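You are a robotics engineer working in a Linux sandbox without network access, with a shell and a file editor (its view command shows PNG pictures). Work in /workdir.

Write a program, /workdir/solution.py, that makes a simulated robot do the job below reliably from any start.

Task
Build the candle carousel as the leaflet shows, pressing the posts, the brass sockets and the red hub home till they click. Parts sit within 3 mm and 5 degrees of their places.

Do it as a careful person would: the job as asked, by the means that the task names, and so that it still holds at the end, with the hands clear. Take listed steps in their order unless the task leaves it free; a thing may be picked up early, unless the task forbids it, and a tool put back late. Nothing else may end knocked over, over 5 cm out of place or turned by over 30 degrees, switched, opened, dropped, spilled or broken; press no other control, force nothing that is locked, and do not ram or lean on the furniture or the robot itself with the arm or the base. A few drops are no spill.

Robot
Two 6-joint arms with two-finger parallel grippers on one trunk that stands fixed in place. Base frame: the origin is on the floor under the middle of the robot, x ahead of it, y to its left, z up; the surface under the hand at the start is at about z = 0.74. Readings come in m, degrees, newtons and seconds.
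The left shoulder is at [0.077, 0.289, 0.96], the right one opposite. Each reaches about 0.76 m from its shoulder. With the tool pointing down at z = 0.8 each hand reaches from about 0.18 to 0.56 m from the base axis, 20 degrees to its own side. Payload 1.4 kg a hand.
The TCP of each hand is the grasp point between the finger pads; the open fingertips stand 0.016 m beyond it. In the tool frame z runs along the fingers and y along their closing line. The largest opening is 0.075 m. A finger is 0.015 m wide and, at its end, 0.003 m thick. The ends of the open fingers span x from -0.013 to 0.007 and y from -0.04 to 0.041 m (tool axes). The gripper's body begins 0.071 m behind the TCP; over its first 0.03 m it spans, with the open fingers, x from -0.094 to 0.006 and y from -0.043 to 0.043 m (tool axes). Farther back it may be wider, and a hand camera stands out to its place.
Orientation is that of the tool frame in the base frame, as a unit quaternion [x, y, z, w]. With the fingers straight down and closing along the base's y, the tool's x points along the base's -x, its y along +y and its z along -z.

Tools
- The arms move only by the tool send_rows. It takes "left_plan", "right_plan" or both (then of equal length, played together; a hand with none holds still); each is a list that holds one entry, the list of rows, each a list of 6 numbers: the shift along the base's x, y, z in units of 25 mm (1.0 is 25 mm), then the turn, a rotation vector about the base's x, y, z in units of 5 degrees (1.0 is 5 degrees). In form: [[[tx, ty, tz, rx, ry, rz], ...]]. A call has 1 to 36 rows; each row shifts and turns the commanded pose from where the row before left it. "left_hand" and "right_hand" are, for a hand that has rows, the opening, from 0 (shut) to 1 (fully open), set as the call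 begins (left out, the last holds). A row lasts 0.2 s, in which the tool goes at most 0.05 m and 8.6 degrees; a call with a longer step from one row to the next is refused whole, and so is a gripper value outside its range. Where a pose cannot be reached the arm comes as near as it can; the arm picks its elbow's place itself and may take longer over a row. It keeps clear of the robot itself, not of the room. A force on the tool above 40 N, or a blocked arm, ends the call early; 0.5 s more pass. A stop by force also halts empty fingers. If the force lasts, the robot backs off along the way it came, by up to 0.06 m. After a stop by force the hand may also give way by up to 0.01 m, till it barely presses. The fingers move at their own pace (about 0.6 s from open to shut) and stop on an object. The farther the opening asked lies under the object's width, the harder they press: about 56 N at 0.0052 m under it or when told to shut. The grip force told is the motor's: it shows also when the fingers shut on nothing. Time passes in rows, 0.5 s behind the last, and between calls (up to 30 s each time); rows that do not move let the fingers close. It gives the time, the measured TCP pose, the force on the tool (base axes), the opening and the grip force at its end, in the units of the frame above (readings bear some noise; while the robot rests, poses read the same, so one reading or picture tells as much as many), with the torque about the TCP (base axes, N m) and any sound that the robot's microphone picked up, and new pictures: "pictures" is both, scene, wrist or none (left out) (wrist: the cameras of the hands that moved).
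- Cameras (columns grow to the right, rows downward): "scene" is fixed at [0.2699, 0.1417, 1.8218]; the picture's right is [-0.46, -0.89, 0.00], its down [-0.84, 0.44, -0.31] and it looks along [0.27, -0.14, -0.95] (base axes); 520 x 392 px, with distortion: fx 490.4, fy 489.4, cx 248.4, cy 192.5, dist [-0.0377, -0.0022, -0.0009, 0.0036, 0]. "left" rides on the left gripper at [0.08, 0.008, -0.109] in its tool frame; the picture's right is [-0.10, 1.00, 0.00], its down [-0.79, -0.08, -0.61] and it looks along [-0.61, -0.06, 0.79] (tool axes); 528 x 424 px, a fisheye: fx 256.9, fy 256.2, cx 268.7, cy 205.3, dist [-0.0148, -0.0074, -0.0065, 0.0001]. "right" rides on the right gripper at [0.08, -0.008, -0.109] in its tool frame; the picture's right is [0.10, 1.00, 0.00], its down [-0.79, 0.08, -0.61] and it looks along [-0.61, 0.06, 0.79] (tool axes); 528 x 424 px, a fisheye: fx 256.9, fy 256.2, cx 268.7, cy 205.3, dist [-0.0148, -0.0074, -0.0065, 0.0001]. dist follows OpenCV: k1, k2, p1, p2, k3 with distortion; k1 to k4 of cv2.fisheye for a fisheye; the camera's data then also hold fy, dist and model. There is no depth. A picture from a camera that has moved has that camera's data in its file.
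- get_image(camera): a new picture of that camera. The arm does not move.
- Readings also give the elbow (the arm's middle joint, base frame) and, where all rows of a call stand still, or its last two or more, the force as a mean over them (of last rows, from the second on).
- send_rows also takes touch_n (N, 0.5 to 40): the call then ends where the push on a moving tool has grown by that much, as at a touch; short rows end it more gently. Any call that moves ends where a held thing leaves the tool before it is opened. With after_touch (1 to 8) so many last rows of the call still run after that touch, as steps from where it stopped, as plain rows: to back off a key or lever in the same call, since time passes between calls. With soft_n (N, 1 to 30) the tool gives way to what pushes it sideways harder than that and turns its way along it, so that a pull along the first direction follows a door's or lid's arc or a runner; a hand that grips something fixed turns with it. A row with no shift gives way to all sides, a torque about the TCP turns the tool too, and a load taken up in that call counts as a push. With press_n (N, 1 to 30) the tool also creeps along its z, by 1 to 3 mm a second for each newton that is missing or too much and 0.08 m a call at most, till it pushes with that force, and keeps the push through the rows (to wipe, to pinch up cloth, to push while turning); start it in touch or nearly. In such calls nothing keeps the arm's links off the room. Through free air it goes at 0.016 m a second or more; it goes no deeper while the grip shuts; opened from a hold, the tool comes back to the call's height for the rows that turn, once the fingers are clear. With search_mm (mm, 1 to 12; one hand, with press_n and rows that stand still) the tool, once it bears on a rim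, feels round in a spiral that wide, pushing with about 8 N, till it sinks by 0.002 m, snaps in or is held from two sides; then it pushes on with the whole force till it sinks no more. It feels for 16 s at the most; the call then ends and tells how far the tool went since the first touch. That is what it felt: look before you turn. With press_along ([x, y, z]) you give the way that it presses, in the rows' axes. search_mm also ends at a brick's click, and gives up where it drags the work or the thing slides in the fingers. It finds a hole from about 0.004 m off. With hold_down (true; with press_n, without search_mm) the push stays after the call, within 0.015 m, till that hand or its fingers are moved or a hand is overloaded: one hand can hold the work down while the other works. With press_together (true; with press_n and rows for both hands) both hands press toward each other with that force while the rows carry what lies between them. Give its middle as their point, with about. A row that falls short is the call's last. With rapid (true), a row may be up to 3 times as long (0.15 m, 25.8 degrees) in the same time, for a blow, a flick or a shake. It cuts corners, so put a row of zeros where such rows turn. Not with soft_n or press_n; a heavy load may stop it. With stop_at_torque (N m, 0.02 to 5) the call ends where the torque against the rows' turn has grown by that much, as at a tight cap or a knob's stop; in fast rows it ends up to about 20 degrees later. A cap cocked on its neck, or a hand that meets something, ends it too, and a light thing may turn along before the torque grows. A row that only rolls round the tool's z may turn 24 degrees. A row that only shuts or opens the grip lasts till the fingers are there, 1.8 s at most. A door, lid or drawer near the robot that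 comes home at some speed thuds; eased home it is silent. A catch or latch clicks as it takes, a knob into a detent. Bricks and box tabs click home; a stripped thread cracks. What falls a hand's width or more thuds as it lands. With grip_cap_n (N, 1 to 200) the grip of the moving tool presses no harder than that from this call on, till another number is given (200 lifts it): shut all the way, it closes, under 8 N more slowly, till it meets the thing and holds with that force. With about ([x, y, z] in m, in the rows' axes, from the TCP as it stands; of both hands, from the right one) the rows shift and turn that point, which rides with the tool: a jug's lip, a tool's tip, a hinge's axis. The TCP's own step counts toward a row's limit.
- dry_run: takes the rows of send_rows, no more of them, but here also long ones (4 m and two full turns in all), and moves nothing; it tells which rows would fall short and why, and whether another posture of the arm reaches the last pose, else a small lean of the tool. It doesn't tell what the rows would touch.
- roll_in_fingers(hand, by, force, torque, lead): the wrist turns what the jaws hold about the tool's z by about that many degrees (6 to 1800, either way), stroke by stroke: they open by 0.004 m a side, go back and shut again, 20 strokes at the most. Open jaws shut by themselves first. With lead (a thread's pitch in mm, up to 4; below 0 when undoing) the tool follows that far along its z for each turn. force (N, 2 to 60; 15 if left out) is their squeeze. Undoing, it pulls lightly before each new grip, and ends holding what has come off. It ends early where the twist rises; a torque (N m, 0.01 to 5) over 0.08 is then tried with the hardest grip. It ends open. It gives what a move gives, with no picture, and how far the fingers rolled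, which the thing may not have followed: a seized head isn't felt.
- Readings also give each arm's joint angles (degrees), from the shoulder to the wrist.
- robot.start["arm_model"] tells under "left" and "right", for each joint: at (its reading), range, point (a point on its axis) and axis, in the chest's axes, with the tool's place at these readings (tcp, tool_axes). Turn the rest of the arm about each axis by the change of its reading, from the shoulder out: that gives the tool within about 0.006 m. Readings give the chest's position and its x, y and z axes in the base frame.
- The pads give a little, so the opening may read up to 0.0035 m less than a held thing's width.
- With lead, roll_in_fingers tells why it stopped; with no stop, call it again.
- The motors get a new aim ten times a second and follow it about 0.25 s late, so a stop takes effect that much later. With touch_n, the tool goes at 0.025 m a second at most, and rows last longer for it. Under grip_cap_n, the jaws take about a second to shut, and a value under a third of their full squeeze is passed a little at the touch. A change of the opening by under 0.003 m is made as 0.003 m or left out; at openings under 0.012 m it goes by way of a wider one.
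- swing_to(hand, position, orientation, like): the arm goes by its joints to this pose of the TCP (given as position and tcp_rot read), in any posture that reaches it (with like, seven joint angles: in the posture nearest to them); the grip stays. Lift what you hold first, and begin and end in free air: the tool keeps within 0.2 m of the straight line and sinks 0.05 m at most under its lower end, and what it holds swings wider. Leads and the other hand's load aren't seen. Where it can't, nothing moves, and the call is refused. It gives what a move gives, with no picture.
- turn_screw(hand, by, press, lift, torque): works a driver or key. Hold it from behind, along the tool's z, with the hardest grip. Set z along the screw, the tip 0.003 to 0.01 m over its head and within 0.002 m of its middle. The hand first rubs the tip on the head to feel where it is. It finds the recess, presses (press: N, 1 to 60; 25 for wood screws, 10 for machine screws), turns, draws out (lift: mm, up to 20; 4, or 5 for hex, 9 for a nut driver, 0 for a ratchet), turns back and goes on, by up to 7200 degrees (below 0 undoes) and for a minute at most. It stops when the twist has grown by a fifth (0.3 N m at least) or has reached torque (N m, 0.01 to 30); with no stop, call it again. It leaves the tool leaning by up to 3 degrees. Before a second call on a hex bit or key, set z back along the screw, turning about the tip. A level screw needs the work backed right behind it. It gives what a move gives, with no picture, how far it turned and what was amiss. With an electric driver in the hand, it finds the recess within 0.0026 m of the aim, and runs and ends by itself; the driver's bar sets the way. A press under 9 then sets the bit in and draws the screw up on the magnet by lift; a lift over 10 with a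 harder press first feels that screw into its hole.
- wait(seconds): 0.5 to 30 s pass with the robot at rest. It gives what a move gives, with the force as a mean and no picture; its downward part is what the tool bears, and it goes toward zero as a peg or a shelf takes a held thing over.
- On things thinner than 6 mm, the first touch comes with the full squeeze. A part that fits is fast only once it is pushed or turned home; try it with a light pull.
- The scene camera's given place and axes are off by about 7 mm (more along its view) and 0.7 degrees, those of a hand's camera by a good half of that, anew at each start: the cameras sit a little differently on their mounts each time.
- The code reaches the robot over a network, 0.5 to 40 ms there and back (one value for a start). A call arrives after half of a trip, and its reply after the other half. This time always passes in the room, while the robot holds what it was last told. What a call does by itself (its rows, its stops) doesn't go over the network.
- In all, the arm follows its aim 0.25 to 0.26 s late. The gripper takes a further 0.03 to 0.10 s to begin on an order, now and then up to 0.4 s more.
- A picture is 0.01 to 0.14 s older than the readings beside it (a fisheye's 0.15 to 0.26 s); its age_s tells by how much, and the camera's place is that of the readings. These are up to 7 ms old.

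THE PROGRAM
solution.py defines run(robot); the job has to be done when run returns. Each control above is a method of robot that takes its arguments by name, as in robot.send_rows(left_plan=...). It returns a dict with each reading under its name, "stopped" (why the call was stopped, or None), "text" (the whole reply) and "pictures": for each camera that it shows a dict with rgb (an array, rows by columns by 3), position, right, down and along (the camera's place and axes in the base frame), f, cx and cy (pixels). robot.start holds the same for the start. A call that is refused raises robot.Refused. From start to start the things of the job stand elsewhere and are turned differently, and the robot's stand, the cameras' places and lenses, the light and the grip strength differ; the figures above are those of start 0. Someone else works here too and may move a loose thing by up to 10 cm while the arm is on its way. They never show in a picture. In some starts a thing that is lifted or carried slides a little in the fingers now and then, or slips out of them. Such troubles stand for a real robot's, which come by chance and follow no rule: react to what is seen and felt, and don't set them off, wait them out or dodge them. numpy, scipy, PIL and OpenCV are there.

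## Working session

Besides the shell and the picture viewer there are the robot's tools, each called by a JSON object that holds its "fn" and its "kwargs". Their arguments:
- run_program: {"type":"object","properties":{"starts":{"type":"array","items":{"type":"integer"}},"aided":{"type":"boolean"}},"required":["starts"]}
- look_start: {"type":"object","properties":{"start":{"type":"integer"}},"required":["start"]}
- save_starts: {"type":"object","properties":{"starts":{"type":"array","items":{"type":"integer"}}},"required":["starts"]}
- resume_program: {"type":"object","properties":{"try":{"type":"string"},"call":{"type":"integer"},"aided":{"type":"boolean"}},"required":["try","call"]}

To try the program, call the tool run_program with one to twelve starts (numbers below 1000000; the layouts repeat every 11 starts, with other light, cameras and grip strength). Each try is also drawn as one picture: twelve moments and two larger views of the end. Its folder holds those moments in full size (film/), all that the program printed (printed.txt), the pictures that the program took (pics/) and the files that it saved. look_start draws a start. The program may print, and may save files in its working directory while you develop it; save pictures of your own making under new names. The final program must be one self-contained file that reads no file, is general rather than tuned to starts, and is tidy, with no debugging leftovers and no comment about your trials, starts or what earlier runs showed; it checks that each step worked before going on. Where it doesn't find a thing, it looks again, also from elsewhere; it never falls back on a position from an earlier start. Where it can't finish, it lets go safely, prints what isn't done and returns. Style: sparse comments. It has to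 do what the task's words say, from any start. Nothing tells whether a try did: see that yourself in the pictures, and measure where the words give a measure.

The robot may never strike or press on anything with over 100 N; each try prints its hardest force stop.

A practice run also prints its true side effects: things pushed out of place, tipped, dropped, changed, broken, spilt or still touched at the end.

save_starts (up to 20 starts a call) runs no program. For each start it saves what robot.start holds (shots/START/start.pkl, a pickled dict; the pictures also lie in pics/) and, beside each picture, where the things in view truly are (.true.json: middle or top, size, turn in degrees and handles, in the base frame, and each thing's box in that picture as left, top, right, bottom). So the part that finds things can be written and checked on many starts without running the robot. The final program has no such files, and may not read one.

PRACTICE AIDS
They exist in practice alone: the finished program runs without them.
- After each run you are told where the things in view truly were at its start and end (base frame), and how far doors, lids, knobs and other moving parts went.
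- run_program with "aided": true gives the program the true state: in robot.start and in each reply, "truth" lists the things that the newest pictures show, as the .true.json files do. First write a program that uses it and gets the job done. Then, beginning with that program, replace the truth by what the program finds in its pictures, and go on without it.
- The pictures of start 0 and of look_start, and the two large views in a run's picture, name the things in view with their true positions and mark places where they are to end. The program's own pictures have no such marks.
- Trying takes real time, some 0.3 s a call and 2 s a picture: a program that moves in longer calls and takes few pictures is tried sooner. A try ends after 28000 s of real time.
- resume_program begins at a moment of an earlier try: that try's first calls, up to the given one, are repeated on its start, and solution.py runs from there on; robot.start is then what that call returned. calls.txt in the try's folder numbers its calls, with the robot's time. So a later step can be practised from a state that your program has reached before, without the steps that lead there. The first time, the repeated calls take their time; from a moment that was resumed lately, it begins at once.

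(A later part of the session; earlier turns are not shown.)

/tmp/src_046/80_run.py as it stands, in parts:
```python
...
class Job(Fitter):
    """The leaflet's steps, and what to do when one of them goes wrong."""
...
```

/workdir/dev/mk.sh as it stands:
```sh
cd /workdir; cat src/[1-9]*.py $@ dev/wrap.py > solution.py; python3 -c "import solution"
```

{"fn": "run_program", "kwargs": {"starts": [400,401,402,403,404,405,406,407,408,409,410,411]}}

```text
start 400: the program ran to its end; ended at 1801 s after 1123 calls; force stops 0; side effects: none; picture: runs/048_start400/film.png
truly, at the start (base frame, m): carousel base middle [0.471, -0.027, 0.765], turned -90.0 degrees; turntable middle [0.576, 0.164, 0.825], turned -87.0 degrees; fir tree middle [0.565, -0.228, 0.785], turned 0.0 degrees; small candle middle [0.618, -0.352, 0.782], turned 0.0 degrees; fir tree middle [0.565, -0.278, 0.785], turned 0.0 degrees; small candle middle [0.618, -0.402, 0.782], turned 0.0 degrees; fir tree middle [0.566, -0.328, 0.785], turned 0.0 degrees; small candle middle [0.618, -0.452, 0.782], turned 0.0 degrees; cross bar middle [0.402, -0.26, 0.746], turned -110.0 degrees; vane middle [0.397, 0.414, 0.766], turned 5.0 degrees; vane middle [0.401, 0.369, 0.766], turned 5.0 degrees; vane middle [0.405, 0.324, 0.766], turned 5.0 degrees; vane middle [0.408, 0.279, 0.766], turned 5.0 degrees; vane middle [0.412, 0.235, 0.766], turned 5.0 degrees; vane middle [0.416, 0.19, 0.766], turned 5.0 degrees; turned post middle [0.617, -0.252, 0.828], turned 0.0 degrees
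truly, at the end (base frame, m): carousel base middle [0.468, -0.018, 0.765], turned -90.0 degrees; turntable middle [0.469, -0.018, 0.853], turned 8.0 degrees; fir tree middle [0.473, -0.054, 0.802], turned 70.0 degrees; small candle middle [0.558, -0.017, 0.804], turned 85.0 degrees; fir tree middle [0.434, -0.004, 0.802], turned 23.0 degrees; small candle middle [0.417, 0.056, 0.804], turned 46.0 degrees; fir tree middle [0.498, 0.005, 0.802], turned -39.0 degrees; small candle middle [0.417, -0.091, 0.804], turned 46.0 degrees; cross bar middle [0.469, -0.018, 0.9], turned -90.0 degrees; vane middle [0.515, -0.066, 0.947], turned -46.0 degrees; vane middle [0.534, -0.002, 0.947], turned 14.0 degrees; vane middle [0.487, 0.047, 0.947], turned 74.0 degrees; vane middle [0.422, 0.031, 0.947], turned 134.0 degrees; vane middle [0.403, -0.034, 0.947], turned -166.0 degrees; vane middle [0.45, -0.082, 0.947], turned -106.0 degrees; turned post middle [0.469, -0.096, 0.83], turned 22.0 degrees
The carousel is built.

start 401: the program ran to its end; ended at 1753 s after 1082 calls; force stops 0; side effects: none; picture: runs/048_start401/film.png
truly, at the start (base frame, m): carousel base middle [0.499, -0.036, 0.765], turned -95.0 degrees; turntable middle [0.577, 0.193, 0.825], turned -90.0 degrees; fir tree middle [0.539, -0.228, 0.785], turned 2.0 degrees; small candle middle [0.595, -0.351, 0.782], turned 2.0 degrees; fir tree middle [0.541, -0.278, 0.785], turned 2.0 degrees; small candle middle [0.597, -0.401, 0.782], turned 2.0 degrees; fir tree middle [0.542, -0.328, 0.785], turned 2.0 degrees; small candle middle [0.598, -0.451, 0.782], turned 2.0 degrees; cross bar middle [0.397, -0.307, 0.746], turned -71.0 degrees; vane middle [0.455, 0.365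, 0.766], turned -28.0 degrees; vane middle [0.434, 0.326, 0.766], turned -28.0 degrees; vane middle [0.413, 0.286, 0.766], turned -28.0 degrees; vane middle [0.392, 0.246, 0.766], turned -28.0 degrees; vane middle [0.371, 0.206, 0.766], turned -28.0 degrees; vane middle [0.349, 0.167, 0.766], turned -28.0 degrees; turned post middle [0.592, -0.251, 0.828], turned 2.0 degrees
truly, at the end (base frame, m): carousel base middle [0.457, 0.0, 0.765], turned -95.0 degrees; turntable middle [0.457, 0.0, 0.853], turned 3.0 degrees; fir tree middle [0.459, -0.037, 0.802], turned 64.0 degrees; small candle middle [0.547, -0.007, 0.804], turned 79.0 degrees; fir tree middle [0.424, 0.017, 0.802], turned 53.0 degrees; small candle middle [0.412, 0.078, 0.804], turned 50.0 degrees; fir tree middle [0.488, 0.021, 0.802], turned -55.0 degrees; small candle middle [0.399, -0.07, 0.804], turned 41.0 degrees; cross bar middle [0.458, 0.0, 0.9], turned 85.0 degrees; vane middle [0.503, -0.049, 0.947], turned -47.0 degrees; vane middle [0.523, 0.016, 0.947], turned 13.0 degrees; vane middle [0.477, 0.065, 0.947], turned 73.0 degrees; vane middle [0.411, 0.049, 0.947], turned 133.0 degrees; vane middle [0.392, -0.015, 0.947], turned -167.0 degrees; vane middle [0.438, -0.064, 0.947], turned -107.0 degrees; turned post middle [0.451, -0.077, 0.83], turned 26.0 degrees
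The carousel is built.

start 402: the program ran to its end; ended at 1745 s after 1110 calls; force stops 0; side effects: none; picture: runs/048_start402/film.png
truly, at the start (base frame, m): carousel base middle [0.464, -0.04, 0.765], turned -84.0 degrees; turntable middle [0.586, 0.194, 0.825], turned -92.0 degrees; fir tree middle [0.517, -0.234, 0.785], turned 8.0 degrees; small candle middle [0.585, -0.351, 0.782], turned 8.0 degrees; fir tree middle [0.523, -0.284, 0.785], turned 8.0 degrees; small candle middle [0.592, -0.401, 0.782], turned 8.0 degrees; fir tree middle [0.53, -0.333, 0.785], turned 8.0 degrees; small candle middle [0.598, -0.45, 0.782], turned 8.0 degrees; cross bar middle [0.397, -0.315, 0.746], turned -78.0 degrees; vane middle [0.388, 0.38, 0.766], turned 6.0 degrees; vane middle [0.393, 0.336, 0.766], turned 6.0 degrees; vane middle [0.398, 0.291, 0.766], turned 6.0 degrees; vane middle [0.403, 0.246, 0.766], turned 6.0 degrees; vane middle [0.409, 0.201, 0.766], turned 6.0 degrees; vane middle [0.414, 0.157, 0.766], turned 6.0 degrees; turned post middle [0.571, -0.252, 0.828], turned 8.0 degrees
truly, at the end (base frame, m): carousel base middle [0.464, -0.022, 0.765], turned -80.0 degrees; turntable middle [0.464, -0.022, 0.853], turned 36.0 degrees; fir tree middle [0.485, -0.052, 0.802], turned 115.0 degrees; small candle middle [0.552, -0.006, 0.804], turned 105.0 degrees; fir tree middle [0.427, -0.026, 0.802], turned 73.0 degrees; small candle middle [0.399, 0.041, 0.804], turned 64.0 degrees; fir tree middle [0.479, 0.012, 0.802], turned -19.0 degrees; small candle middle [0.426, -0.104, 0.804], turned 51.0 degrees; cross bar middle [0.464, -0.022, 0.9], turned 100.0 degrees; vane middle [0.509, -0.071, 0.947], turned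 -47.0 degrees; vane middle [0.529, -0.007, 0.947], turned 13.0 degrees; vane middle [0.483, 0.042, 0.947], turned 73.0 degrees; vane middle [0.418, 0.027, 0.947], turned 133.0 degrees; vane middle [0.398, -0.037, 0.947], turned -167.0 degrees; vane middle [0.444, -0.086, 0.947], turned -107.0 degrees; turned post middle [0.477, -0.099, 0.83], turned 28.0 degrees
The carousel is built.

start 403: the program ran to its end; ended at 1751 s after 1069 calls; force stops 0; side effects: none; picture: runs/048_start403/film.png
truly, at the start (base frame, m): carousel base middle [0.493, -0.041, 0.765], turned -95.0 degrees; turntable middle [0.595, 0.155, 0.825], turned -90.0 degrees; fir tree middle [0.559, -0.237, 0.785], turned -9.0 degrees; small candle middle [0.592, -0.369, 0.782], turned -9.0 degrees; fir tree middle [0.551, -0.287, 0.785], turned -9.0 degrees; small candle middle [0.584, -0.418, 0.782], turned -9.0 degrees; fir tree middle [0.544, -0.336, 0.785], turned -9.0 degrees; small candle middle [0.577, -0.468, 0.782], turned -9.0 degrees; cross bar middle [0.365, -0.303, 0.746], turned -75.0 degrees; vane middle [0.481, 0.386, 0.766], turned -6.0 degrees; vane middle [0.477, 0.341, 0.766], turned -6.0 degrees; vane middle [0.472, 0.297, 0.766], turned -6.0 degrees; vane middle [0.468, 0.252, 0.766], turned -6.0 degrees; vane middle [0.463, 0.207, 0.766], turned -6.0 degrees; vane middle [0.458, 0.162, 0.766], turned -6.0 degrees; turned post middle [0.606, -0.27, 0.828], turned -9.0 degrees
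truly, at the end (base frame, m): carousel base middle [0.469, -0.019, 0.765], turned -98.0 degrees; turntable middle [0.469, -0.019, 0.853], turned 33.0 degrees; fir tree middle [0.489, -0.05, 0.802], turned 108.0 degrees; small candle middle [0.558, -0.032, 0.804], turned 67.0 degrees; fir tree middle [0.432, -0.021, 0.802], turned 45.0 degrees; small candle middle [0.427, 0.061, 0.804], turned 49.0 degrees; fir tree middle [0.486, 0.014, 0.802], turned -14.0 degrees; small candle middle [0.408, -0.085, 0.804], turned 32.0 degrees; cross bar middle [0.469, -0.019, 0.9], turned 82.0 degrees; vane middle [0.519, -0.064, 0.947], turned -43.0 degrees; vane middle [0.533, 0.001, 0.947], turned 17.0 degrees; vane middle [0.484, 0.047, 0.947], turned 77.0 degrees; vane middle [0.42, 0.027, 0.947], turned 137.0 degrees; vane middle [0.405, -0.039, 0.947], turned -163.0 degrees; vane middle [0.455, -0.085, 0.947], turned -103.0 degrees; turned post middle [0.459, -0.096, 0.83], turned 16.0 degrees
The carousel is built.

start 404: the program ran to its end; ended at 1867 s after 1152 calls; force stops 0; side effects: none; picture: runs/048_start404/film.png
truly, at the start (base frame, m): carousel base middle [0.53, -0.028, 0.765], turned -91.0 degrees; turntable middle [0.554, 0.179, 0.825], turned -92.0 degrees; fir tree middle [0.505, -0.203, 0.785], turned 7.0 degrees; small candle middle [0.571, -0.321, 0.782], turned 7.0 degrees; fir tree middle [0.511, -0.253, 0.785], turned 7.0 degrees; small candle middle [0.577, -0.37, 0.782], turned 7.0 degrees; fir tree middle [0.517, -0.302, 0.785], turned 7.0 degrees; small candle middle [0.583, -0.42, 0.782], turned 7.0 degrees; cross bar middle [0.395, -0.323, 0.746], turned -90.0 degrees; vane middle [0.362, 0.387, 0.766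], turned 10.0 degrees; vane middle [0.37, 0.342, 0.766], turned 10.0 degrees; vane middle [0.378, 0.298, 0.766], turned 10.0 degrees; vane middle [0.385, 0.254, 0.766], turned 10.0 degrees; vane middle [0.393, 0.209, 0.766], turned 10.0 degrees; vane middle [0.401, 0.165, 0.766], turned 10.0 degrees; turned post middle [0.56, -0.222, 0.828], turned 7.0 degrees
truly, at the end (base frame, m): carousel base middle [0.47, -0.017, 0.765], turned -100.0 degrees; turntable middle [0.47, -0.017, 0.853], turned -14.0 degrees; fir tree middle [0.461, -0.053, 0.802], turned 42.0 degrees; small candle middle [0.559, -0.033, 0.804], turned 78.0 degrees; fir tree middle [0.444, 0.009, 0.802], turned -9.0 degrees; small candle middle [0.432, 0.064, 0.803], turned 39.0 degrees; fir tree middle [0.506, -0.008, 0.802], turned -74.0 degrees; small candle middle [0.406, -0.081, 0.804], turned 52.0 degrees; cross bar middle [0.471, -0.018, 0.9], turned 80.0 degrees; vane middle [0.515, -0.068, 0.947], turned -49.0 degrees; vane middle [0.537, -0.005, 0.947], turned 11.0 degrees; vane middle [0.493, 0.046, 0.947], turned 71.0 degrees; vane middle [0.426, 0.034, 0.947], turned 131.0 degrees; vane middle [0.404, -0.03, 0.947], turned -169.0 degrees; vane middle [0.448, -0.081, 0.947], turned -109.0 degrees; turned post middle [0.457, -0.094, 0.83], turned 24.0 degrees
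The carousel is built.

start 405: the program ran to its end; ended at 1738 s after 1053 calls; force stops 0; side effects: none; picture: runs/048_start405/film.png
truly, at the start (base frame, m): carousel base middle [0.529, -0.039, 0.765], turned -96.0 degrees; turntable middle [0.543, 0.188, 0.825], turned -84.0 degrees; fir tree middle [0.541, -0.223, 0.785], turned 8.0 degrees; small candle middle [0.611, -0.339, 0.782], turned 8.0 degrees; fir tree middle [0.548, -0.272, 0.785], turned 8.0 degrees; small candle middle [0.618, -0.388, 0.782], turned 8.0 degrees; fir tree middle [0.556, -0.322, 0.785], turned 8.0 degrees; small candle middle [0.625, -0.438, 0.782], turned 8.0 degrees; cross bar middle [0.426, -0.305, 0.746], turned -106.0 degrees; vane middle [0.423, 0.361, 0.766], turned -28.0 degrees; vane middle [0.403, 0.321, 0.766], turned -28.0 degrees; vane middle [0.382, 0.281, 0.766], turned -28.0 degrees; vane middle [0.361, 0.241, 0.766], turned -28.0 degrees; vane middle [0.34, 0.201, 0.766], turned -28.0 degrees; vane middle [0.319, 0.161, 0.766], turned -28.0 degrees; turned post middle [0.596, -0.24, 0.828], turned 8.0 degrees
truly, at the end (base frame, m): carousel base middle [0.464, -0.016, 0.765], turned -97.0 degrees; turntable middle [0.464, -0.016, 0.853], turned 35.0 degrees; fir tree middle [0.485, -0.047, 0.802], turned 115.0 degrees; small candle middle [0.554, -0.027, 0.804], turned 92.0 degrees; fir tree middle [0.427, -0.019, 0.802], turned 24.0 degrees; small candle middle [0.422, 0.063, 0.804], turned 53.0 degrees; fir tree middle [0.481, 0.017, 0.802], turned -24.0 degrees; small candle middle [0.404, -0.083, 0.804], turned 44.0 degrees; cross bar middle [0.465, -0.016, 0.9], turned -97.0 degrees; vane middle [0.512, -0.063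, 0.947], turned -44.0 degrees; vane middle [0.529, 0.002, 0.947], turned 16.0 degrees; vane middle [0.481, 0.049, 0.947], turned 76.0 degrees; vane middle [0.416, 0.031, 0.947], turned 136.0 degrees; vane middle [0.448, -0.081, 0.947], turned -104.0 degrees; vane middle [0.4, -0.035, 0.947], turned -164.0 degrees; turned post middle [0.455, -0.094, 0.83], turned 32.0 degrees
The carousel is built.

start 406: the program ran to its end; ended at 1818 s after 1129 calls; force stops 0; side effects: none; picture: runs/048_start406/film.png
truly, at the start (base frame, m): carousel base middle [0.496, -0.037, 0.765], turned -92.0 degrees; turntable middle [0.556, 0.167, 0.825], turned -80.0 degrees; fir tree middle [0.574, -0.217, 0.785], turned -8.0 degrees; small candle middle [0.607, -0.349, 0.782], turned -8.0 degrees; fir tree middle [0.567, -0.267, 0.785], turned -8.0 degrees; small candle middle [0.6, -0.398, 0.782], turned -8.0 degrees; fir tree middle [0.56, -0.316, 0.785], turned -8.0 degrees; small candle middle [0.593, -0.447, 0.782], turned -8.0 degrees; cross bar middle [0.43, -0.317, 0.746], turned -67.0 degrees; vane middle [0.405, 0.347, 0.766], turned -3.0 degrees; vane middle [0.402, 0.302, 0.766], turned -3.0 degrees; vane middle [0.4, 0.257, 0.766], turned -3.0 degrees; vane middle [0.398, 0.212, 0.766], turned -3.0 degrees; vane middle [0.395, 0.167, 0.766], turned -3.0 degrees; vane middle [0.393, 0.122, 0.766], turned -3.0 degrees; turned post middle [0.622, -0.25, 0.828], turned -8.0 degrees
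truly, at the end (base frame, m): carousel base middle [0.464, -0.055, 0.765], turned -92.0 degrees; turntable middle [0.464, -0.055, 0.853], turned -6.0 degrees; fir tree middle [0.46, -0.091, 0.802], turned 61.0 degrees; small candle middle [0.553, -0.059, 0.804], turned 73.0 degrees; fir tree middle [0.434, -0.033, 0.802], turned -19.0 degrees; small candle middle [0.415, 0.021, 0.804], turned 44.0 degrees; fir tree middle [0.498, -0.04, 0.802], turned -75.0 degrees; small candle middle [0.409, -0.127, 0.804], turned 24.0 degrees; cross bar middle [0.464, -0.055, 0.9], turned 88.0 degrees; vane middle [0.501, -0.111, 0.947], turned -56.0 degrees; vane middle [0.531, -0.05, 0.947], turned 4.0 degrees; vane middle [0.494, 0.006, 0.947], turned 64.0 degrees; vane middle [0.426, 0.001, 0.947], turned 124.0 degrees; vane middle [0.397, -0.059, 0.947], turned -176.0 degrees; vane middle [0.434, -0.115, 0.947], turned -116.0 degrees; turned post middle [0.46, -0.133, 0.83], turned 10.0 degrees
The carousel is built.

start 407: the program ran to its end; ended at 1654 s after 1040 calls; force stops 0; side effects: none; picture: runs/048_start407/film.png
truly, at the start (base frame, m): carousel base middle [0.484, -0.053, 0.765], turned -90.0 degrees; turntable middle [0.603, 0.161, 0.825], turned -97.0 degrees; fir tree middle [0.532, -0.232, 0.785], turned 1.0 degrees; small candle middle [0.586, -0.356, 0.782], turned 1.0 degrees; fir tree middle [0.533, -0.282, 0.785], turned 1.0 degrees; small candle middle [0.587, -0.406, 0.782], turned 1.0 degrees; fir tree middle [0.533, -0.332, 0.785], turned 1.0 degrees; small candle middle [0.587, -0.456, 0.782], turned 1.0 degrees; cross bar middle [0.385, -0.33, 0.746], turned -100.0 degrees; vane middle [0.473, 0.332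, 0.766], turned -12.0 degrees; vane middle [0.463, 0.288, 0.766], turned -12.0 degrees; vane middle [0.453, 0.244, 0.766], turned -12.0 degrees; vane middle [0.444, 0.2, 0.766], turned -12.0 degrees; vane middle [0.434, 0.156, 0.766], turned -12.0 degrees; vane middle [0.424, 0.112, 0.766], turned -12.0 degrees; turned post middle [0.584, -0.256, 0.828], turned 1.0 degrees
truly, at the end (base frame, m): carousel base middle [0.452, -0.07, 0.765], turned -91.0 degrees; turntable middle [0.452, -0.07, 0.853], turned 17.0 degrees; fir tree middle [0.462, -0.105, 0.802], turned 56.0 degrees; small candle middle [0.541, -0.072, 0.804], turned 82.0 degrees; fir tree middle [0.416, -0.061, 0.802], turned 51.0 degrees; small candle middle [0.402, 0.005, 0.804], turned 46.0 degrees; fir tree middle [0.477, -0.043, 0.802], turned -30.0 degrees; small candle middle [0.399, -0.142, 0.804], turned 32.0 degrees; cross bar middle [0.452, -0.07, 0.9], turned -91.0 degrees; vane middle [0.494, -0.122, 0.947], turned -51.0 degrees; vane middle [0.518, -0.059, 0.947], turned 9.0 degrees; vane middle [0.476, -0.007, 0.947], turned 69.0 degrees; vane middle [0.409, -0.018, 0.947], turned 129.0 degrees; vane middle [0.386, -0.08, 0.947], turned -171.0 degrees; vane middle [0.428, -0.133, 0.947], turned -111.0 degrees; turned post middle [0.45, -0.148, 0.83], turned 18.0 degrees
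The carousel is built.

start 408: the program ran to its end; ended at 1719 s after 1046 calls; force stops 0; side effects: none; picture: runs/048_start408/film.png
truly, at the start (base frame, m): carousel base middle [0.502, -0.034, 0.765], turned -93.0 degrees; turntable middle [0.562, 0.169, 0.825], turned -93.0 degrees; fir tree middle [0.571, -0.233, 0.785], turned -7.0 degrees; small candle middle [0.608, -0.363, 0.782], turned -7.0 degrees; fir tree middle [0.566, -0.282, 0.785], turned -7.0 degrees; small candle middle [0.603, -0.413, 0.782], turned -7.0 degrees; fir tree middle [0.56, -0.332, 0.785], turned -7.0 degrees; small candle middle [0.597, -0.462, 0.782], turned -7.0 degrees; cross bar middle [0.384, -0.299, 0.746], turned -80.0 degrees; vane middle [0.37, 0.376, 0.766], turned 16.0 degrees; vane middle [0.383, 0.332, 0.766], turned 16.0 degrees; vane middle [0.395, 0.289, 0.766], turned 16.0 degrees; vane middle [0.408, 0.246, 0.766], turned 16.0 degrees; vane middle [0.42, 0.203, 0.766], turned 16.0 degrees; vane middle [0.433, 0.16, 0.766], turned 16.0 degrees; turned post middle [0.62, -0.264, 0.828], turned -7.0 degrees
truly, at the end (base frame, m): carousel base middle [0.464, -0.016, 0.765], turned -95.0 degrees; turntable middle [0.464, -0.016, 0.853], turned 34.0 degrees; fir tree middle [0.484, -0.047, 0.802], turned 90.0 degrees; small candle middle [0.553, -0.024, 0.804], turned 79.0 degrees; fir tree middle [0.427, -0.019, 0.802], turned 48.0 degrees; small candle middle [0.419, 0.061, 0.804], turned 41.0 degrees; fir tree middle [0.48, 0.017, 0.802], turned -10.0 degrees; small candle middle [0.406, -0.085, 0.804], turned 32.0 degrees; cross bar middle [0.464, -0.017, 0.9], turned 85.0 degrees; vane middle [0.509, -0.066, 0.947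], turned -47.0 degrees; vane middle [0.529, -0.001, 0.947], turned 13.0 degrees; vane middle [0.484, 0.048, 0.947], turned 73.0 degrees; vane middle [0.418, 0.033, 0.947], turned 133.0 degrees; vane middle [0.398, -0.031, 0.947], turned -167.0 degrees; vane middle [0.444, -0.081, 0.947], turned -107.0 degrees; turned post middle [0.457, -0.094, 0.83], turned 18.0 degrees
The carousel is built.

start 409: the program ran to its end; ended at 1227 s after 678 calls; force stops 0; side effects: none; picture: runs/048_start409/film.png
truly, at the start (base frame, m): carousel base middle [0.538, -0.04, 0.765], turned -89.0 degrees; turntable middle [0.623, 0.176, 0.825], turned -100.0 degrees; fir tree middle [0.526, -0.251, 0.785], turned 7.0 degrees; small candle middle [0.592, -0.369, 0.782], turned 7.0 degrees; fir tree middle [0.532, -0.301, 0.785], turned 7.0 degrees; small candle middle [0.598, -0.419, 0.782], turned 7.0 degrees; fir tree middle [0.538, -0.35, 0.785], turned 7.0 degrees; small candle middle [0.604, -0.468, 0.782], turned 7.0 degrees; cross bar middle [0.367, -0.28, 0.746], turned -116.0 degrees; vane middle [0.446, 0.362, 0.766], turned -6.0 degrees; vane middle [0.441, 0.318, 0.766], turned -6.0 degrees; vane middle [0.436, 0.273, 0.766], turned -6.0 degrees; vane middle [0.431, 0.228, 0.766], turned -6.0 degrees; vane middle [0.426, 0.183, 0.766], turned -6.0 degrees; vane middle [0.422, 0.139, 0.766], turned -6.0 degrees; turned post middle [0.58, -0.27, 0.828], turned 7.0 degrees
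truly, at the end (base frame, m): carousel base middle [0.461, -0.045, 0.765], turned -100.0 degrees; turntable middle [0.461, -0.045, 0.853], turned 80.0 degrees; fir tree middle [0.497, -0.051, 0.802], turned 150.0 degrees; small candle middle [0.592, -0.369, 0.782], turned 7.0 degrees; fir tree middle [0.437, -0.073, 0.802], turned 116.0 degrees; small candle middle [0.598, -0.419, 0.782], turned 7.0 degrees; fir tree middle [0.448, -0.01, 0.802], turned 32.0 degrees; small candle middle [0.604, -0.468, 0.782], turned 7.0 degrees; cross bar middle [0.462, -0.045, 0.9], turned -100.0 degrees; vane middle [0.446, 0.362, 0.766], turned -6.0 degrees; vane middle [0.441, 0.318, 0.766], turned -6.0 degrees; vane middle [0.436, 0.273, 0.766], turned -6.0 degrees; vane middle [0.431, 0.228, 0.766], turned -6.0 degrees; vane middle [0.426, 0.183, 0.766], turned -6.0 degrees; vane middle [0.422, 0.139, 0.766], turned -6.0 degrees; turned post middle [0.447, -0.121, 0.83], turned 31.0 degrees
Gave up: the right arm cannot reach that far
Not fitted: socket, socket, socket, candle, candle, candle, hub, vane, vane, vane, vane, vane, vane

start 410: the program ran to its end; ended at 1764 s after 1069 calls; force stops 0; side effects: none; picture: runs/048_start410/film.png
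truly, at the start (base frame, m): carousel base middle [0.492, -0.046, 0.765], turned -89.0 degrees; turntable middle [0.554, 0.153, 0.825], turned -82.0 degrees; fir tree middle [0.549, -0.215, 0.785], turned -10.0 degrees; small candle middle [0.579, -0.347, 0.782], turned -10.0 degrees; fir tree middle [0.541, -0.264, 0.785], turned -10.0 degrees; small candle middle [0.571, -0.396, 0.782], turned -10.0 degrees; fir tree middle [0.532, -0.313, 0.785], turned -10.0 degrees; small candle middle [0.563, -0.445, 0.782], turned -10.0 degrees; cross bar middle [0.396, -0.309, 0.746], turned -99.0 degrees; vane middle [0.421, 0.394, 0.766], turned -6.0 degrees; vane middle [0.416, 0.349, 0.766], turned -6.0 degrees; vane middle [0.411, 0.304, 0.766], turned -6.0 degrees; vane middle [0.406, 0.26, 0.766], turned -6.0 degrees; vane middle [0.401, 0.215, 0.766], turned -6.0 degrees; vane middle [0.396, 0.17, 0.766], turned -6.0 degrees; turned post middle [0.596, -0.248, 0.828], turned -10.0 degrees
truly, at the end (base frame, m): carousel base middle [0.465, -0.038, 0.765], turned -92.0 degrees; turntable middle [0.466, -0.038, 0.853], turned 28.0 degrees; fir tree middle [0.483, -0.07, 0.802], turned 90.0 degrees; small candle middle [0.555, -0.041, 0.804], turned 72.0 degrees; fir tree middle [0.428, -0.036, 0.802], turned 18.0 degrees; small candle middle [0.417, 0.038, 0.804], turned 45.0 degrees; fir tree middle [0.486, -0.006, 0.802], turned -49.0 degrees; small candle middle [0.411, -0.11, 0.804], turned 35.0 degrees; cross bar middle [0.465, -0.037, 0.9], turned -92.0 degrees; vane middle [0.517, -0.081, 0.947], turned -40.0 degrees; vane middle [0.529, -0.015, 0.947], turned 20.0 degrees; vane middle [0.478, 0.029, 0.947], turned 80.0 degrees; vane middle [0.414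, 0.006, 0.947], turned 140.0 degrees; vane middle [0.402, -0.06, 0.947], turned -160.0 degrees; vane middle [0.454, -0.104, 0.947], turned -100.0 degrees; turned post middle [0.463, -0.116, 0.83], turned 10.0 degrees
The carousel is built.

start 411: the program ran to its end; ended at 1742 s after 1063 calls; force stops 0; side effects: none; picture: runs/048_start411/film.png
truly, at the start (base frame, m): carousel base middle [0.471, -0.027, 0.765], turned -90.0 degrees; turntable middle [0.576, 0.164, 0.825], turned -87.0 degrees; fir tree middle [0.565, -0.228, 0.785], turned 0.0 degrees; small candle middle [0.618, -0.352, 0.782], turned 0.0 degrees; fir tree middle [0.565, -0.278, 0.785], turned 0.0 degrees; small candle middle [0.618, -0.402, 0.782], turned 0.0 degrees; fir tree middle [0.566, -0.328, 0.785], turned 0.0 degrees; small candle middle [0.618, -0.452, 0.782], turned 0.0 degrees; cross bar middle [0.402, -0.26, 0.746], turned -110.0 degrees; vane middle [0.397, 0.414, 0.766], turned 5.0 degrees; vane middle [0.401, 0.369, 0.766], turned 5.0 degrees; vane middle [0.405, 0.324, 0.766], turned 5.0 degrees; vane middle [0.408, 0.279, 0.766], turned 5.0 degrees; vane middle [0.412, 0.235, 0.766], turned 5.0 degrees; vane middle [0.416, 0.19, 0.766], turned 5.0 degrees; turned post middle [0.617, -0.252, 0.828], turned 0.0 degrees
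truly, at the end (base frame, m): carousel base middle [0.466, -0.022, 0.765], turned -87.0 degrees; turntable middle [0.466, -0.022, 0.853], turned 148.0 degrees; fir tree middle [0.486, 0.009, 0.802], turned -105.0 degrees; fir tree middle [0.483, -0.055, 0.802], turned -159.0 degrees; small candle middle [0.41, 0.048, 0.804], turned 46.0 degrees; fir tree middle [0.429, -0.021, 0.802], turned -42.0 degrees; small candle middle [0.419, -0.099, 0.804], turned 45.0 degrees; cross bar middle [0.466, -0.022, 0.9], turned -87.0 degrees; vane middle [0.514, -0.069, 0.947], turned -44.0 degrees; vane middle [0.531, -0.004, 0.947], turned 16.0 degrees; vane middle [0.483, 0.043, 0.947], turned 76.0 degrees; vane middle [0.418, 0.025, 0.947], turned 136.0 degrees; vane middle [0.401, -0.04, 0.947], turned -164.0 degrees; vane middle [0.449, -0.087, 0.947], turned -104.0 degrees; turned post middle [0.47, -0.1, 0.83], turned 24.0 degrees; turned post middle [0.461, 0.055, 0.83], turned 34.0 degrees
The carousel is built.
```

View /workdir/runs/048_start409/film.png

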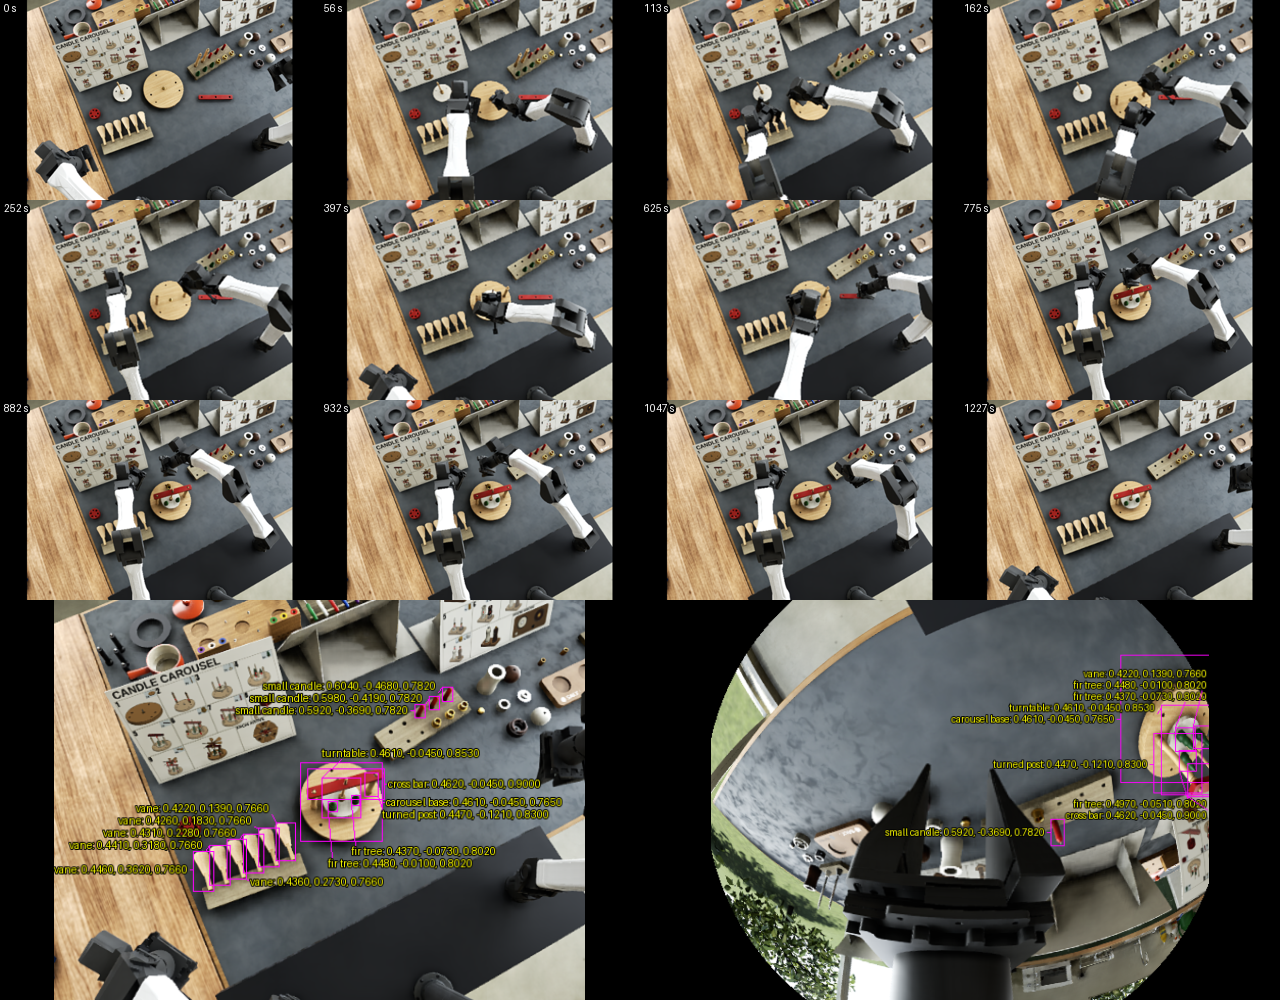

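```bash
cd /workdir/runs/048_start409; ls; ls pics | wc -l; sed -n '1,3p' calls.txt | cut -c1-200; grep -nE "stopped|left the tool|snap|thud" calls.txt | cut -c1-200 | head -20
```

```text
calls.txt
film
film.png
pics
printed.txt
solution.py
440
1 2.3 s send_rows
2 5.7 s send_rows
3 5.7 s get_image
```

```bash
cd /workdir/dev; cat > /tmp/cfg.py <<'EOF'
_steps = Job.steps
Job.steps = lambda s: _steps(s)[:8]
EOF
sh mk.sh /tmp/cfg.py; awk '$2>690 && $2<1010' ../runs/048_start409/calls.txt | awk '{printf "%s:%s:%s ", $1,int($2),substr($4,1,1)}'; ls ../runs/048_start409/pics | sed -n '270,350p' | tr '\n' ' '
```

```text
434:690:s 435:692:s 436:692:g 437:697:s 438:697:g 439:699:s 440:699:g 441:699:g 442:701:s 443:701:g 444:702:g 445:705:s 446:706:s 447:707:s 448:709:s 449:710:s 450:710:g 451:712:s 452:713:s 453:713:g 454:714:g 455:717:s 456:718:s 457:720:s 458:720:s 459:721:s 460:723:s 461:723:g 462:724:g 463:727:s 464:728:s 465:729:s 466:730:s 467:730:g 468:733:s 469:733:g 470:735:s 471:736:s 472:736:g 473:738:s 474:739:s 475:740:s 476:742:s 477:743:s 478:744:s 479:744:s 480:748:s 481:753:s 482:758:s 483:762:s 484:763:s 485:764:s 486:765:s 487:767:s 488:767:g 489:770:g 490:773:g 491:775:g 492:807:s 493:810:s 494:810:g 495:813:g 496:818:s 497:818:g 498:848:s 499:849:s 500:849:g 501:850:g 502:854:g 503:865:s 504:865:s 505:865:g 506:866:g 507:869:g 508:871:s 509:880:s 510:881:s 511:881:g 512:882:g 513:886:g 514:887:s 515:898:s 516:899:s 517:899:g 518:900:g 519:903:g 520:905:s 521:916:s 522:917:s 523:917:g 524:917:g 525:920:g 526:922:s 527:931:s 528:931:s 529:931:g 530:932:g 531:935:g 532:937:s 533:946:s 534:947:s 535:947:g 536:948:g 537:951:g 538:953:s 539:962:s 540:963:s 541:963:g 542:964:g 543:967:g 544:968:s 545:999:s 546:1000:s 547:1001:s 548:1006:s 549:1008:s 550:1008:g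 486_right.png 488_right.json 488_right.png 489_right.json 489_right.png 491_right.json 491_right.png 492_left.json 492_left.png 498_right.json 498_right.png 501_right.json 501_right.png 502_left.json 502_left.png 509_right.json 509_right.png 510_left.json 510_left.png 515_right.json 515_right.png 517_right.json 517_right.png 521_right.json 521_right.png 537_right.json 537_right.png 538_left.json 538_left.png 539_right.json 539_right.png 541_scene.json 541_scene.png 544_right.json 544_right.png 545_left.json 545_left.png 548_right.json 548_right.png 551_scene.json 551_scene.png 552_left.json 552_left.png 553_right.json 553_right.png 556_scene.json 556_scene.png 557_left.json 557_left.png 558_right.json 558_right.png 562_scene.json 562_scene.png 563_left.json 563_left.png 564_right.json 564_right.png 568_scene.json 568_scene.png 569_left.json 569_left.png 570_right.json 570_right.png 574_scene.json 574_scene.png 575_left.json 575_left.png 576_right.json 576_right.png 580_scene.json 580_scene.png 581_left.json 581_left.png 582_right.json 582_right.png 586_scene.json 586_scene.png 587_left.json 587_left.png 588_right.json 588_right.png 
```

{"fn": "run_program", "kwargs": {"starts": [409], "aided": true}}

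```text
start 409: the program ran to its end; ended at 666 s after 400 calls; force stops 0; side effects: none; picture: runs/049_start409/film.png
truly, at the start (base frame, m): carousel base middle [0.538, -0.04, 0.765], turned -89.0 degrees; turntable middle [0.623, 0.176, 0.825], turned -100.0 degrees; fir tree middle [0.526, -0.251, 0.785], turned 7.0 degrees; small candle middle [0.592, -0.369, 0.782], turned 7.0 degrees; fir tree middle [0.532, -0.301, 0.785], turned 7.0 degrees; small candle middle [0.598, -0.419, 0.782], turned 7.0 degrees; fir tree middle [0.538, -0.35, 0.785], turned 7.0 degrees; small candle middle [0.604, -0.468, 0.782], turned 7.0 degrees; cross bar middle [0.367, -0.28, 0.746], turned -116.0 degrees; vane middle [0.446, 0.362, 0.766], turned -6.0 degrees; vane middle [0.441, 0.318, 0.766], turned -6.0 degrees; vane middle [0.436, 0.273, 0.766], turned -6.0 degrees; vane middle [0.431, 0.228, 0.766], turned -6.0 degrees; vane middle [0.426, 0.183, 0.766], turned -6.0 degrees; vane middle [0.422, 0.139, 0.766], turned -6.0 degrees; turned post middle [0.58, -0.27, 0.828], turned 7.0 degrees
truly, at the end (base frame, m): carousel base middle [0.456, -0.044, 0.765], turned -99.0 degrees; turntable middle [0.456, -0.044, 0.853], turned 80.0 degrees; fir tree middle [0.492, -0.051, 0.802], turned 140.0 degrees; small candle middle [0.592, -0.369, 0.782], turned 7.0 degrees; fir tree middle [0.432, -0.073, 0.802], turned 89.0 degrees; small candle middle [0.598, -0.419, 0.782], turned 7.0 degrees; fir tree middle [0.443, -0.009, 0.802], turned 30.0 degrees; small candle middle [0.604, -0.468, 0.782], turned 7.0 degrees; cross bar middle [0.456, -0.044, 0.9], turned -99.0 degrees; vane middle [0.446, 0.362, 0.766], turned -6.0 degrees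; vane middle [0.441, 0.318, 0.766], turned -6.0 degrees; vane middle [0.436, 0.273, 0.766], turned -6.0 degrees; vane middle [0.431, 0.228, 0.766], turned -6.0 degrees; vane middle [0.426, 0.183, 0.766], turned -6.0 degrees; vane middle [0.422, 0.139, 0.766], turned -6.0 degrees; turned post middle [0.443, -0.121, 0.83], turned 29.0 degrees
The carousel is built.
cpu 134 calls 400
```

```bash
cd /workdir; cat > /tmp/t67.py <<'EOF'
import glob,cv2,numpy as np,sys,json
d=sys.argv[1]; a,b=int(sys.argv[2]),int(sys.argv[3]); cams=sys.argv[4].split(','); sc=float(sys.argv[5]); cols=int(sys.argv[6])
crop=eval(sys.argv[7]) if len(sys.argv)>7 else None
fs=[f for f in sorted(glob.glob(f'/workdir/runs/{d}/pics/*.png'),key=lambda f:int(f.split('/')[-1].split('_')[0])) if a<=int(f.split('/')[-1].split('_')[0])<=b and f.split('_')[-1][:-4] in cams]
ims=[]
for f in fs:
    im=cv2.imread(f); im=cv2.resize(im,(528,424))
    if crop: im=im[crop[1]:crop[3],crop[0]:crop[2]]
    im=cv2.resize(im,None,fx=sc,fy=sc,interpolation=cv2.INTER_CUBIC if sc>1 else cv2.INTER_AREA); cv2.putText(im,f.split('/')[-1][:-4],(3,14),0,0.5,(0,255,255),1); ims.append(im)
while len(ims)%cols: ims.append(ims[0]*0)
cv2.imwrite('/workdir/view/a.png',np.vstack([np.hstack(ims[i:i+cols]) for i in range(0,len(ims),cols)])); print(len(fs))
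EOF
python3 /tmp/t67.py 048_start409 465 566 left,right 0.6 5; cat runs/048_start409/pics/509_right.json | head -c 600
```

```text
30
{"position": [0.5183, -0.1939, 0.8844], "right": [-0.9792, 0.1985, -0.0401], "down": [0.0269, 0.3235, 0.9458], "along": [0.2007, 0.9252, -0.3221], "f": 256.9, "cx": 268.7, "cy": 205.3, "fy": 256.2, "dist": [-0.0148, -0.0074, -0.0065, 0.0001], "model": "fisheye", "age_s": 0.213}
```

View /workdir/view/a.png

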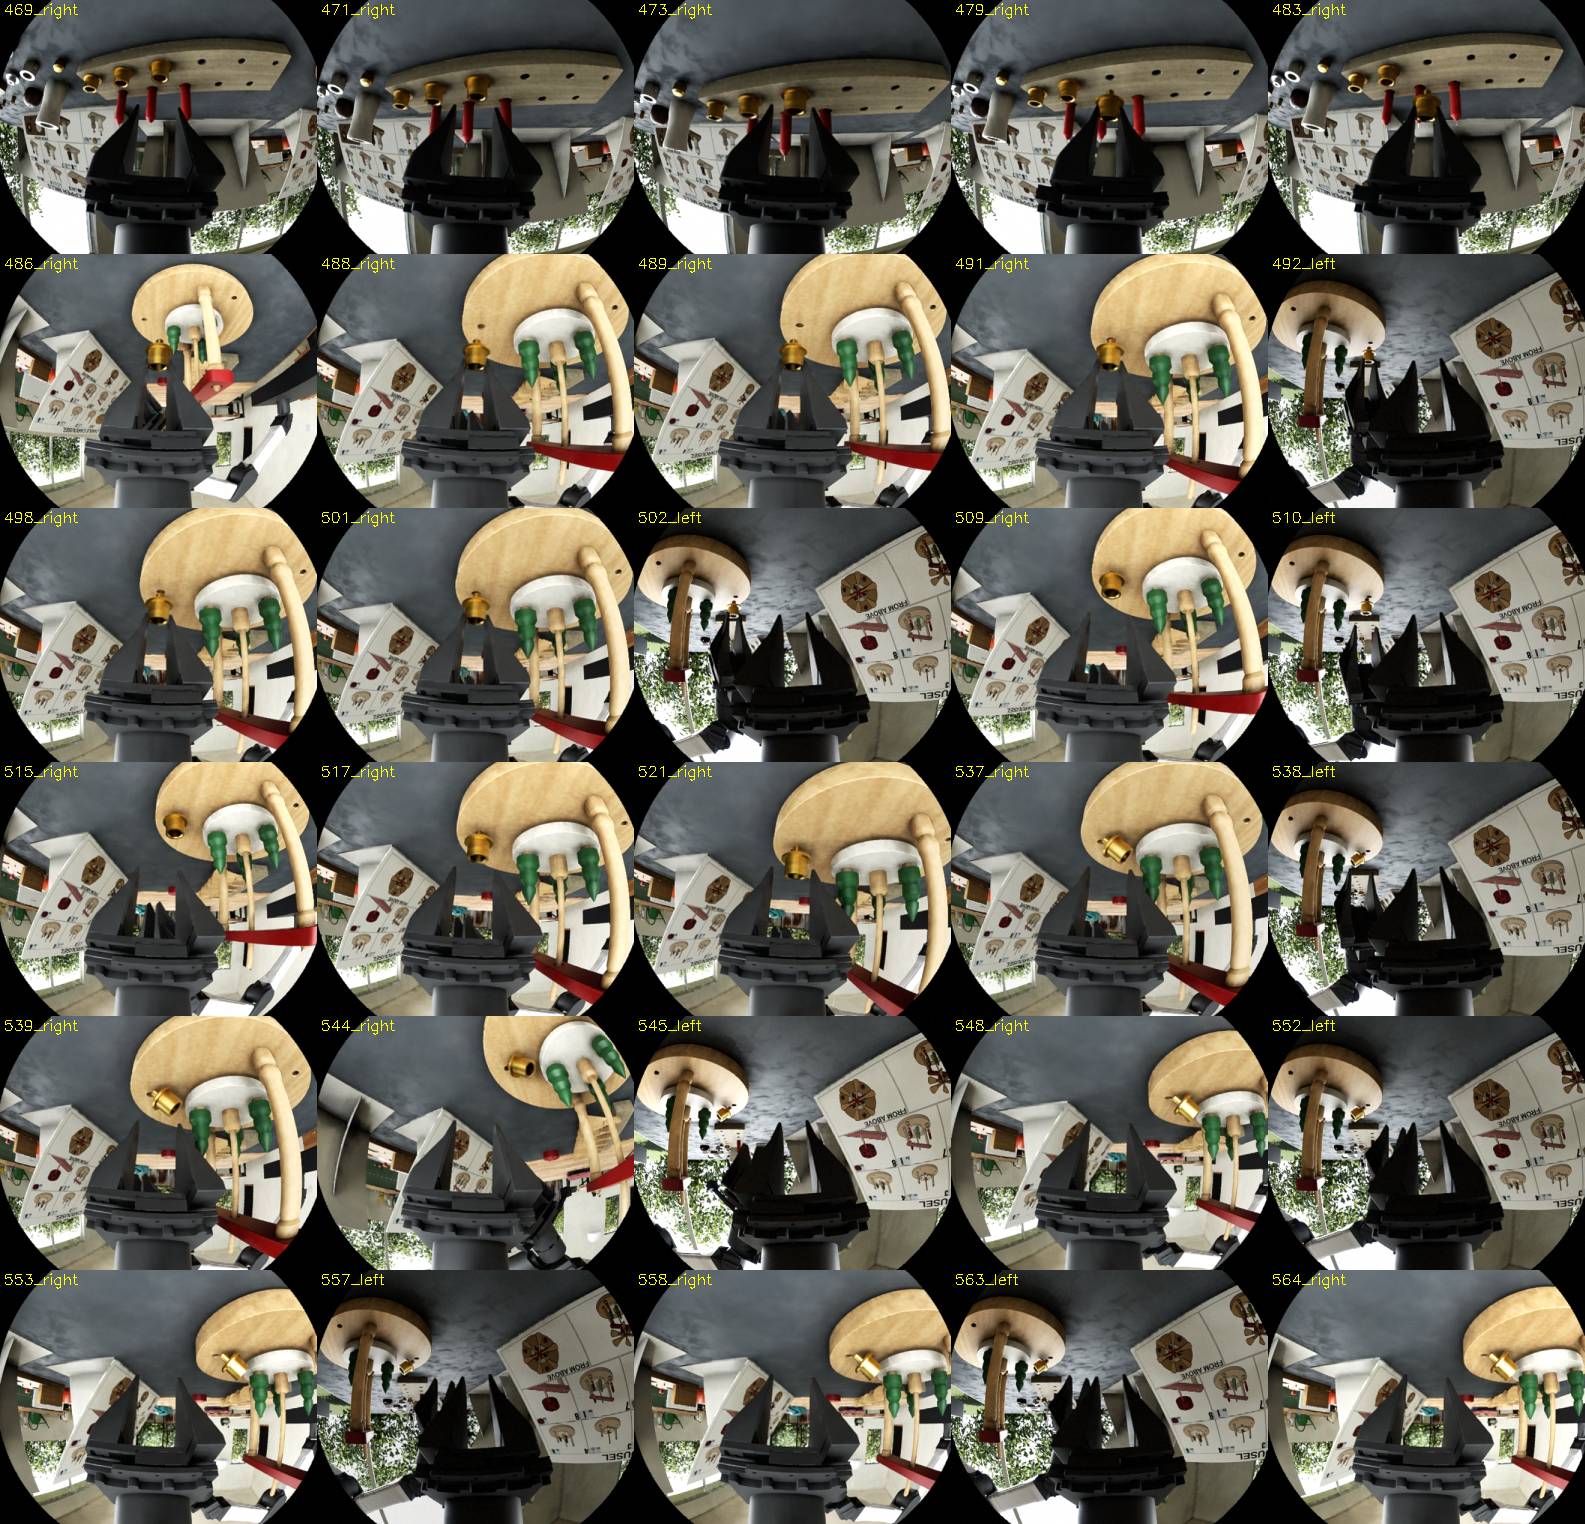

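```bash
cd /workdir; python3 /tmp/t67.py 048_start409 566 800 right 0.5 6; cp view/a.png view/b.png; python3 /tmp/t67.py 048_start409 473 539 right 1.5 4 "(170,60,370,260)"; ls runs/048_start409/pics/*.png | sed 's/.*\///;s/.png//' | sort -n | sed -n '165,225p' | tr '\n' ' '; awk '$2>1005' runs/048_start409/calls.txt | awk '{printf "%s:%s:%s ", $1,int($2),substr($4,1,1)}' | cut -c1-1500
```

```text
41
15
569_left 570_right 574_scene 575_left 576_right 580_scene 581_left 582_right 586_scene 587_left 588_right 592_scene 593_left 594_right 601_right 603_right 605_right 617_right 619_right 621_right 623_right 630_left 631_right 632_scene 635_right 637_right 639_right 643_right 645_right 648_right 655_right 657_right 659_right 661_right 662_right 664_right 665_left 667_right 676_right 677_scene 678_left 679_right 683_right 685_right 686_right 688_right 689_left 693_right 695_right 696_right 698_right 700_right 707_right 712_right 721_right 730_right 548:1006:s 549:1008:s 550:1008:g 551:1010:s 552:1010:g 553:1012:s 554:1012:g 555:1013:s 556:1015:s 557:1016:s 558:1017:s 559:1018:s 560:1020:s 561:1021:s 562:1022:s 563:1023:s 564:1025:s 565:1025:g 566:1029:s 567:1029:g 568:1032:s 569:1032:g 570:1037:s 571:1037:g 572:1038:s 573:1040:s 574:1040:s 575:1041:s 576:1044:s 577:1045:s 578:1045:g 579:1046:g 580:1046:g 581:1069:s 582:1071:s 583:1071:g 584:1077:s 585:1077:g 586:1083:s 587:1083:g 588:1093:s 589:1094:s 590:1098:s 591:1098:g 592:1101:s 593:1101:g 594:1103:s 595:1103:g 596:1104:s 597:1105:s 598:1106:s 599:1107:s 600:1108:s 601:1110:s 602:1110:g 603:1114:s 604:1114:g 605:1119:s 606:1119:g 607:1121:s 608:1121:g 609:1121:g 610:1124:s 611:1124:g 612:1124:g 613:1127:s 614:1127:g 615:1129:s 616:1130:s 617:1134:s 618:1139:s 619:1143:s 620:1144:s 621:1145:s 622:1146:s 623:1146:g 624:1146:g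 625:1146:g 626:1147:g 627:1149:s 628:1151:s 629:1154:s 630:1154:g 631:1155:s 632:1156:g 633:1156:g 634:1158:s 635:1158:g 636:1158:g 637:1163:s 638:1170:s 639:1175:s 640:1175:g 641:1182:s 642:1182:g 643:1182:g 644:1186:s 645:1186:g 646:1187:s 647:1187:g 648:1189:s 649:1190:s 650:1191:s 651:1192:s 652:1193:s 653:1194:s 654:1194:g 655:1197:s 656:1199:s 657:1200:s 658:1201:s 659:1201:g 660:1203:s 661:1204:s 662:1205:s 663:1206:s 664:1208:s 665:1209:s 666:1210:s 667:1210:g 668:1211:s 669:1213:s 670:1214:s 671:1215:s 672:1217:s 673:1218:s 674:1219:s 675:1221:s 676:1221:g 677:1223:s 678:1227:s 
```

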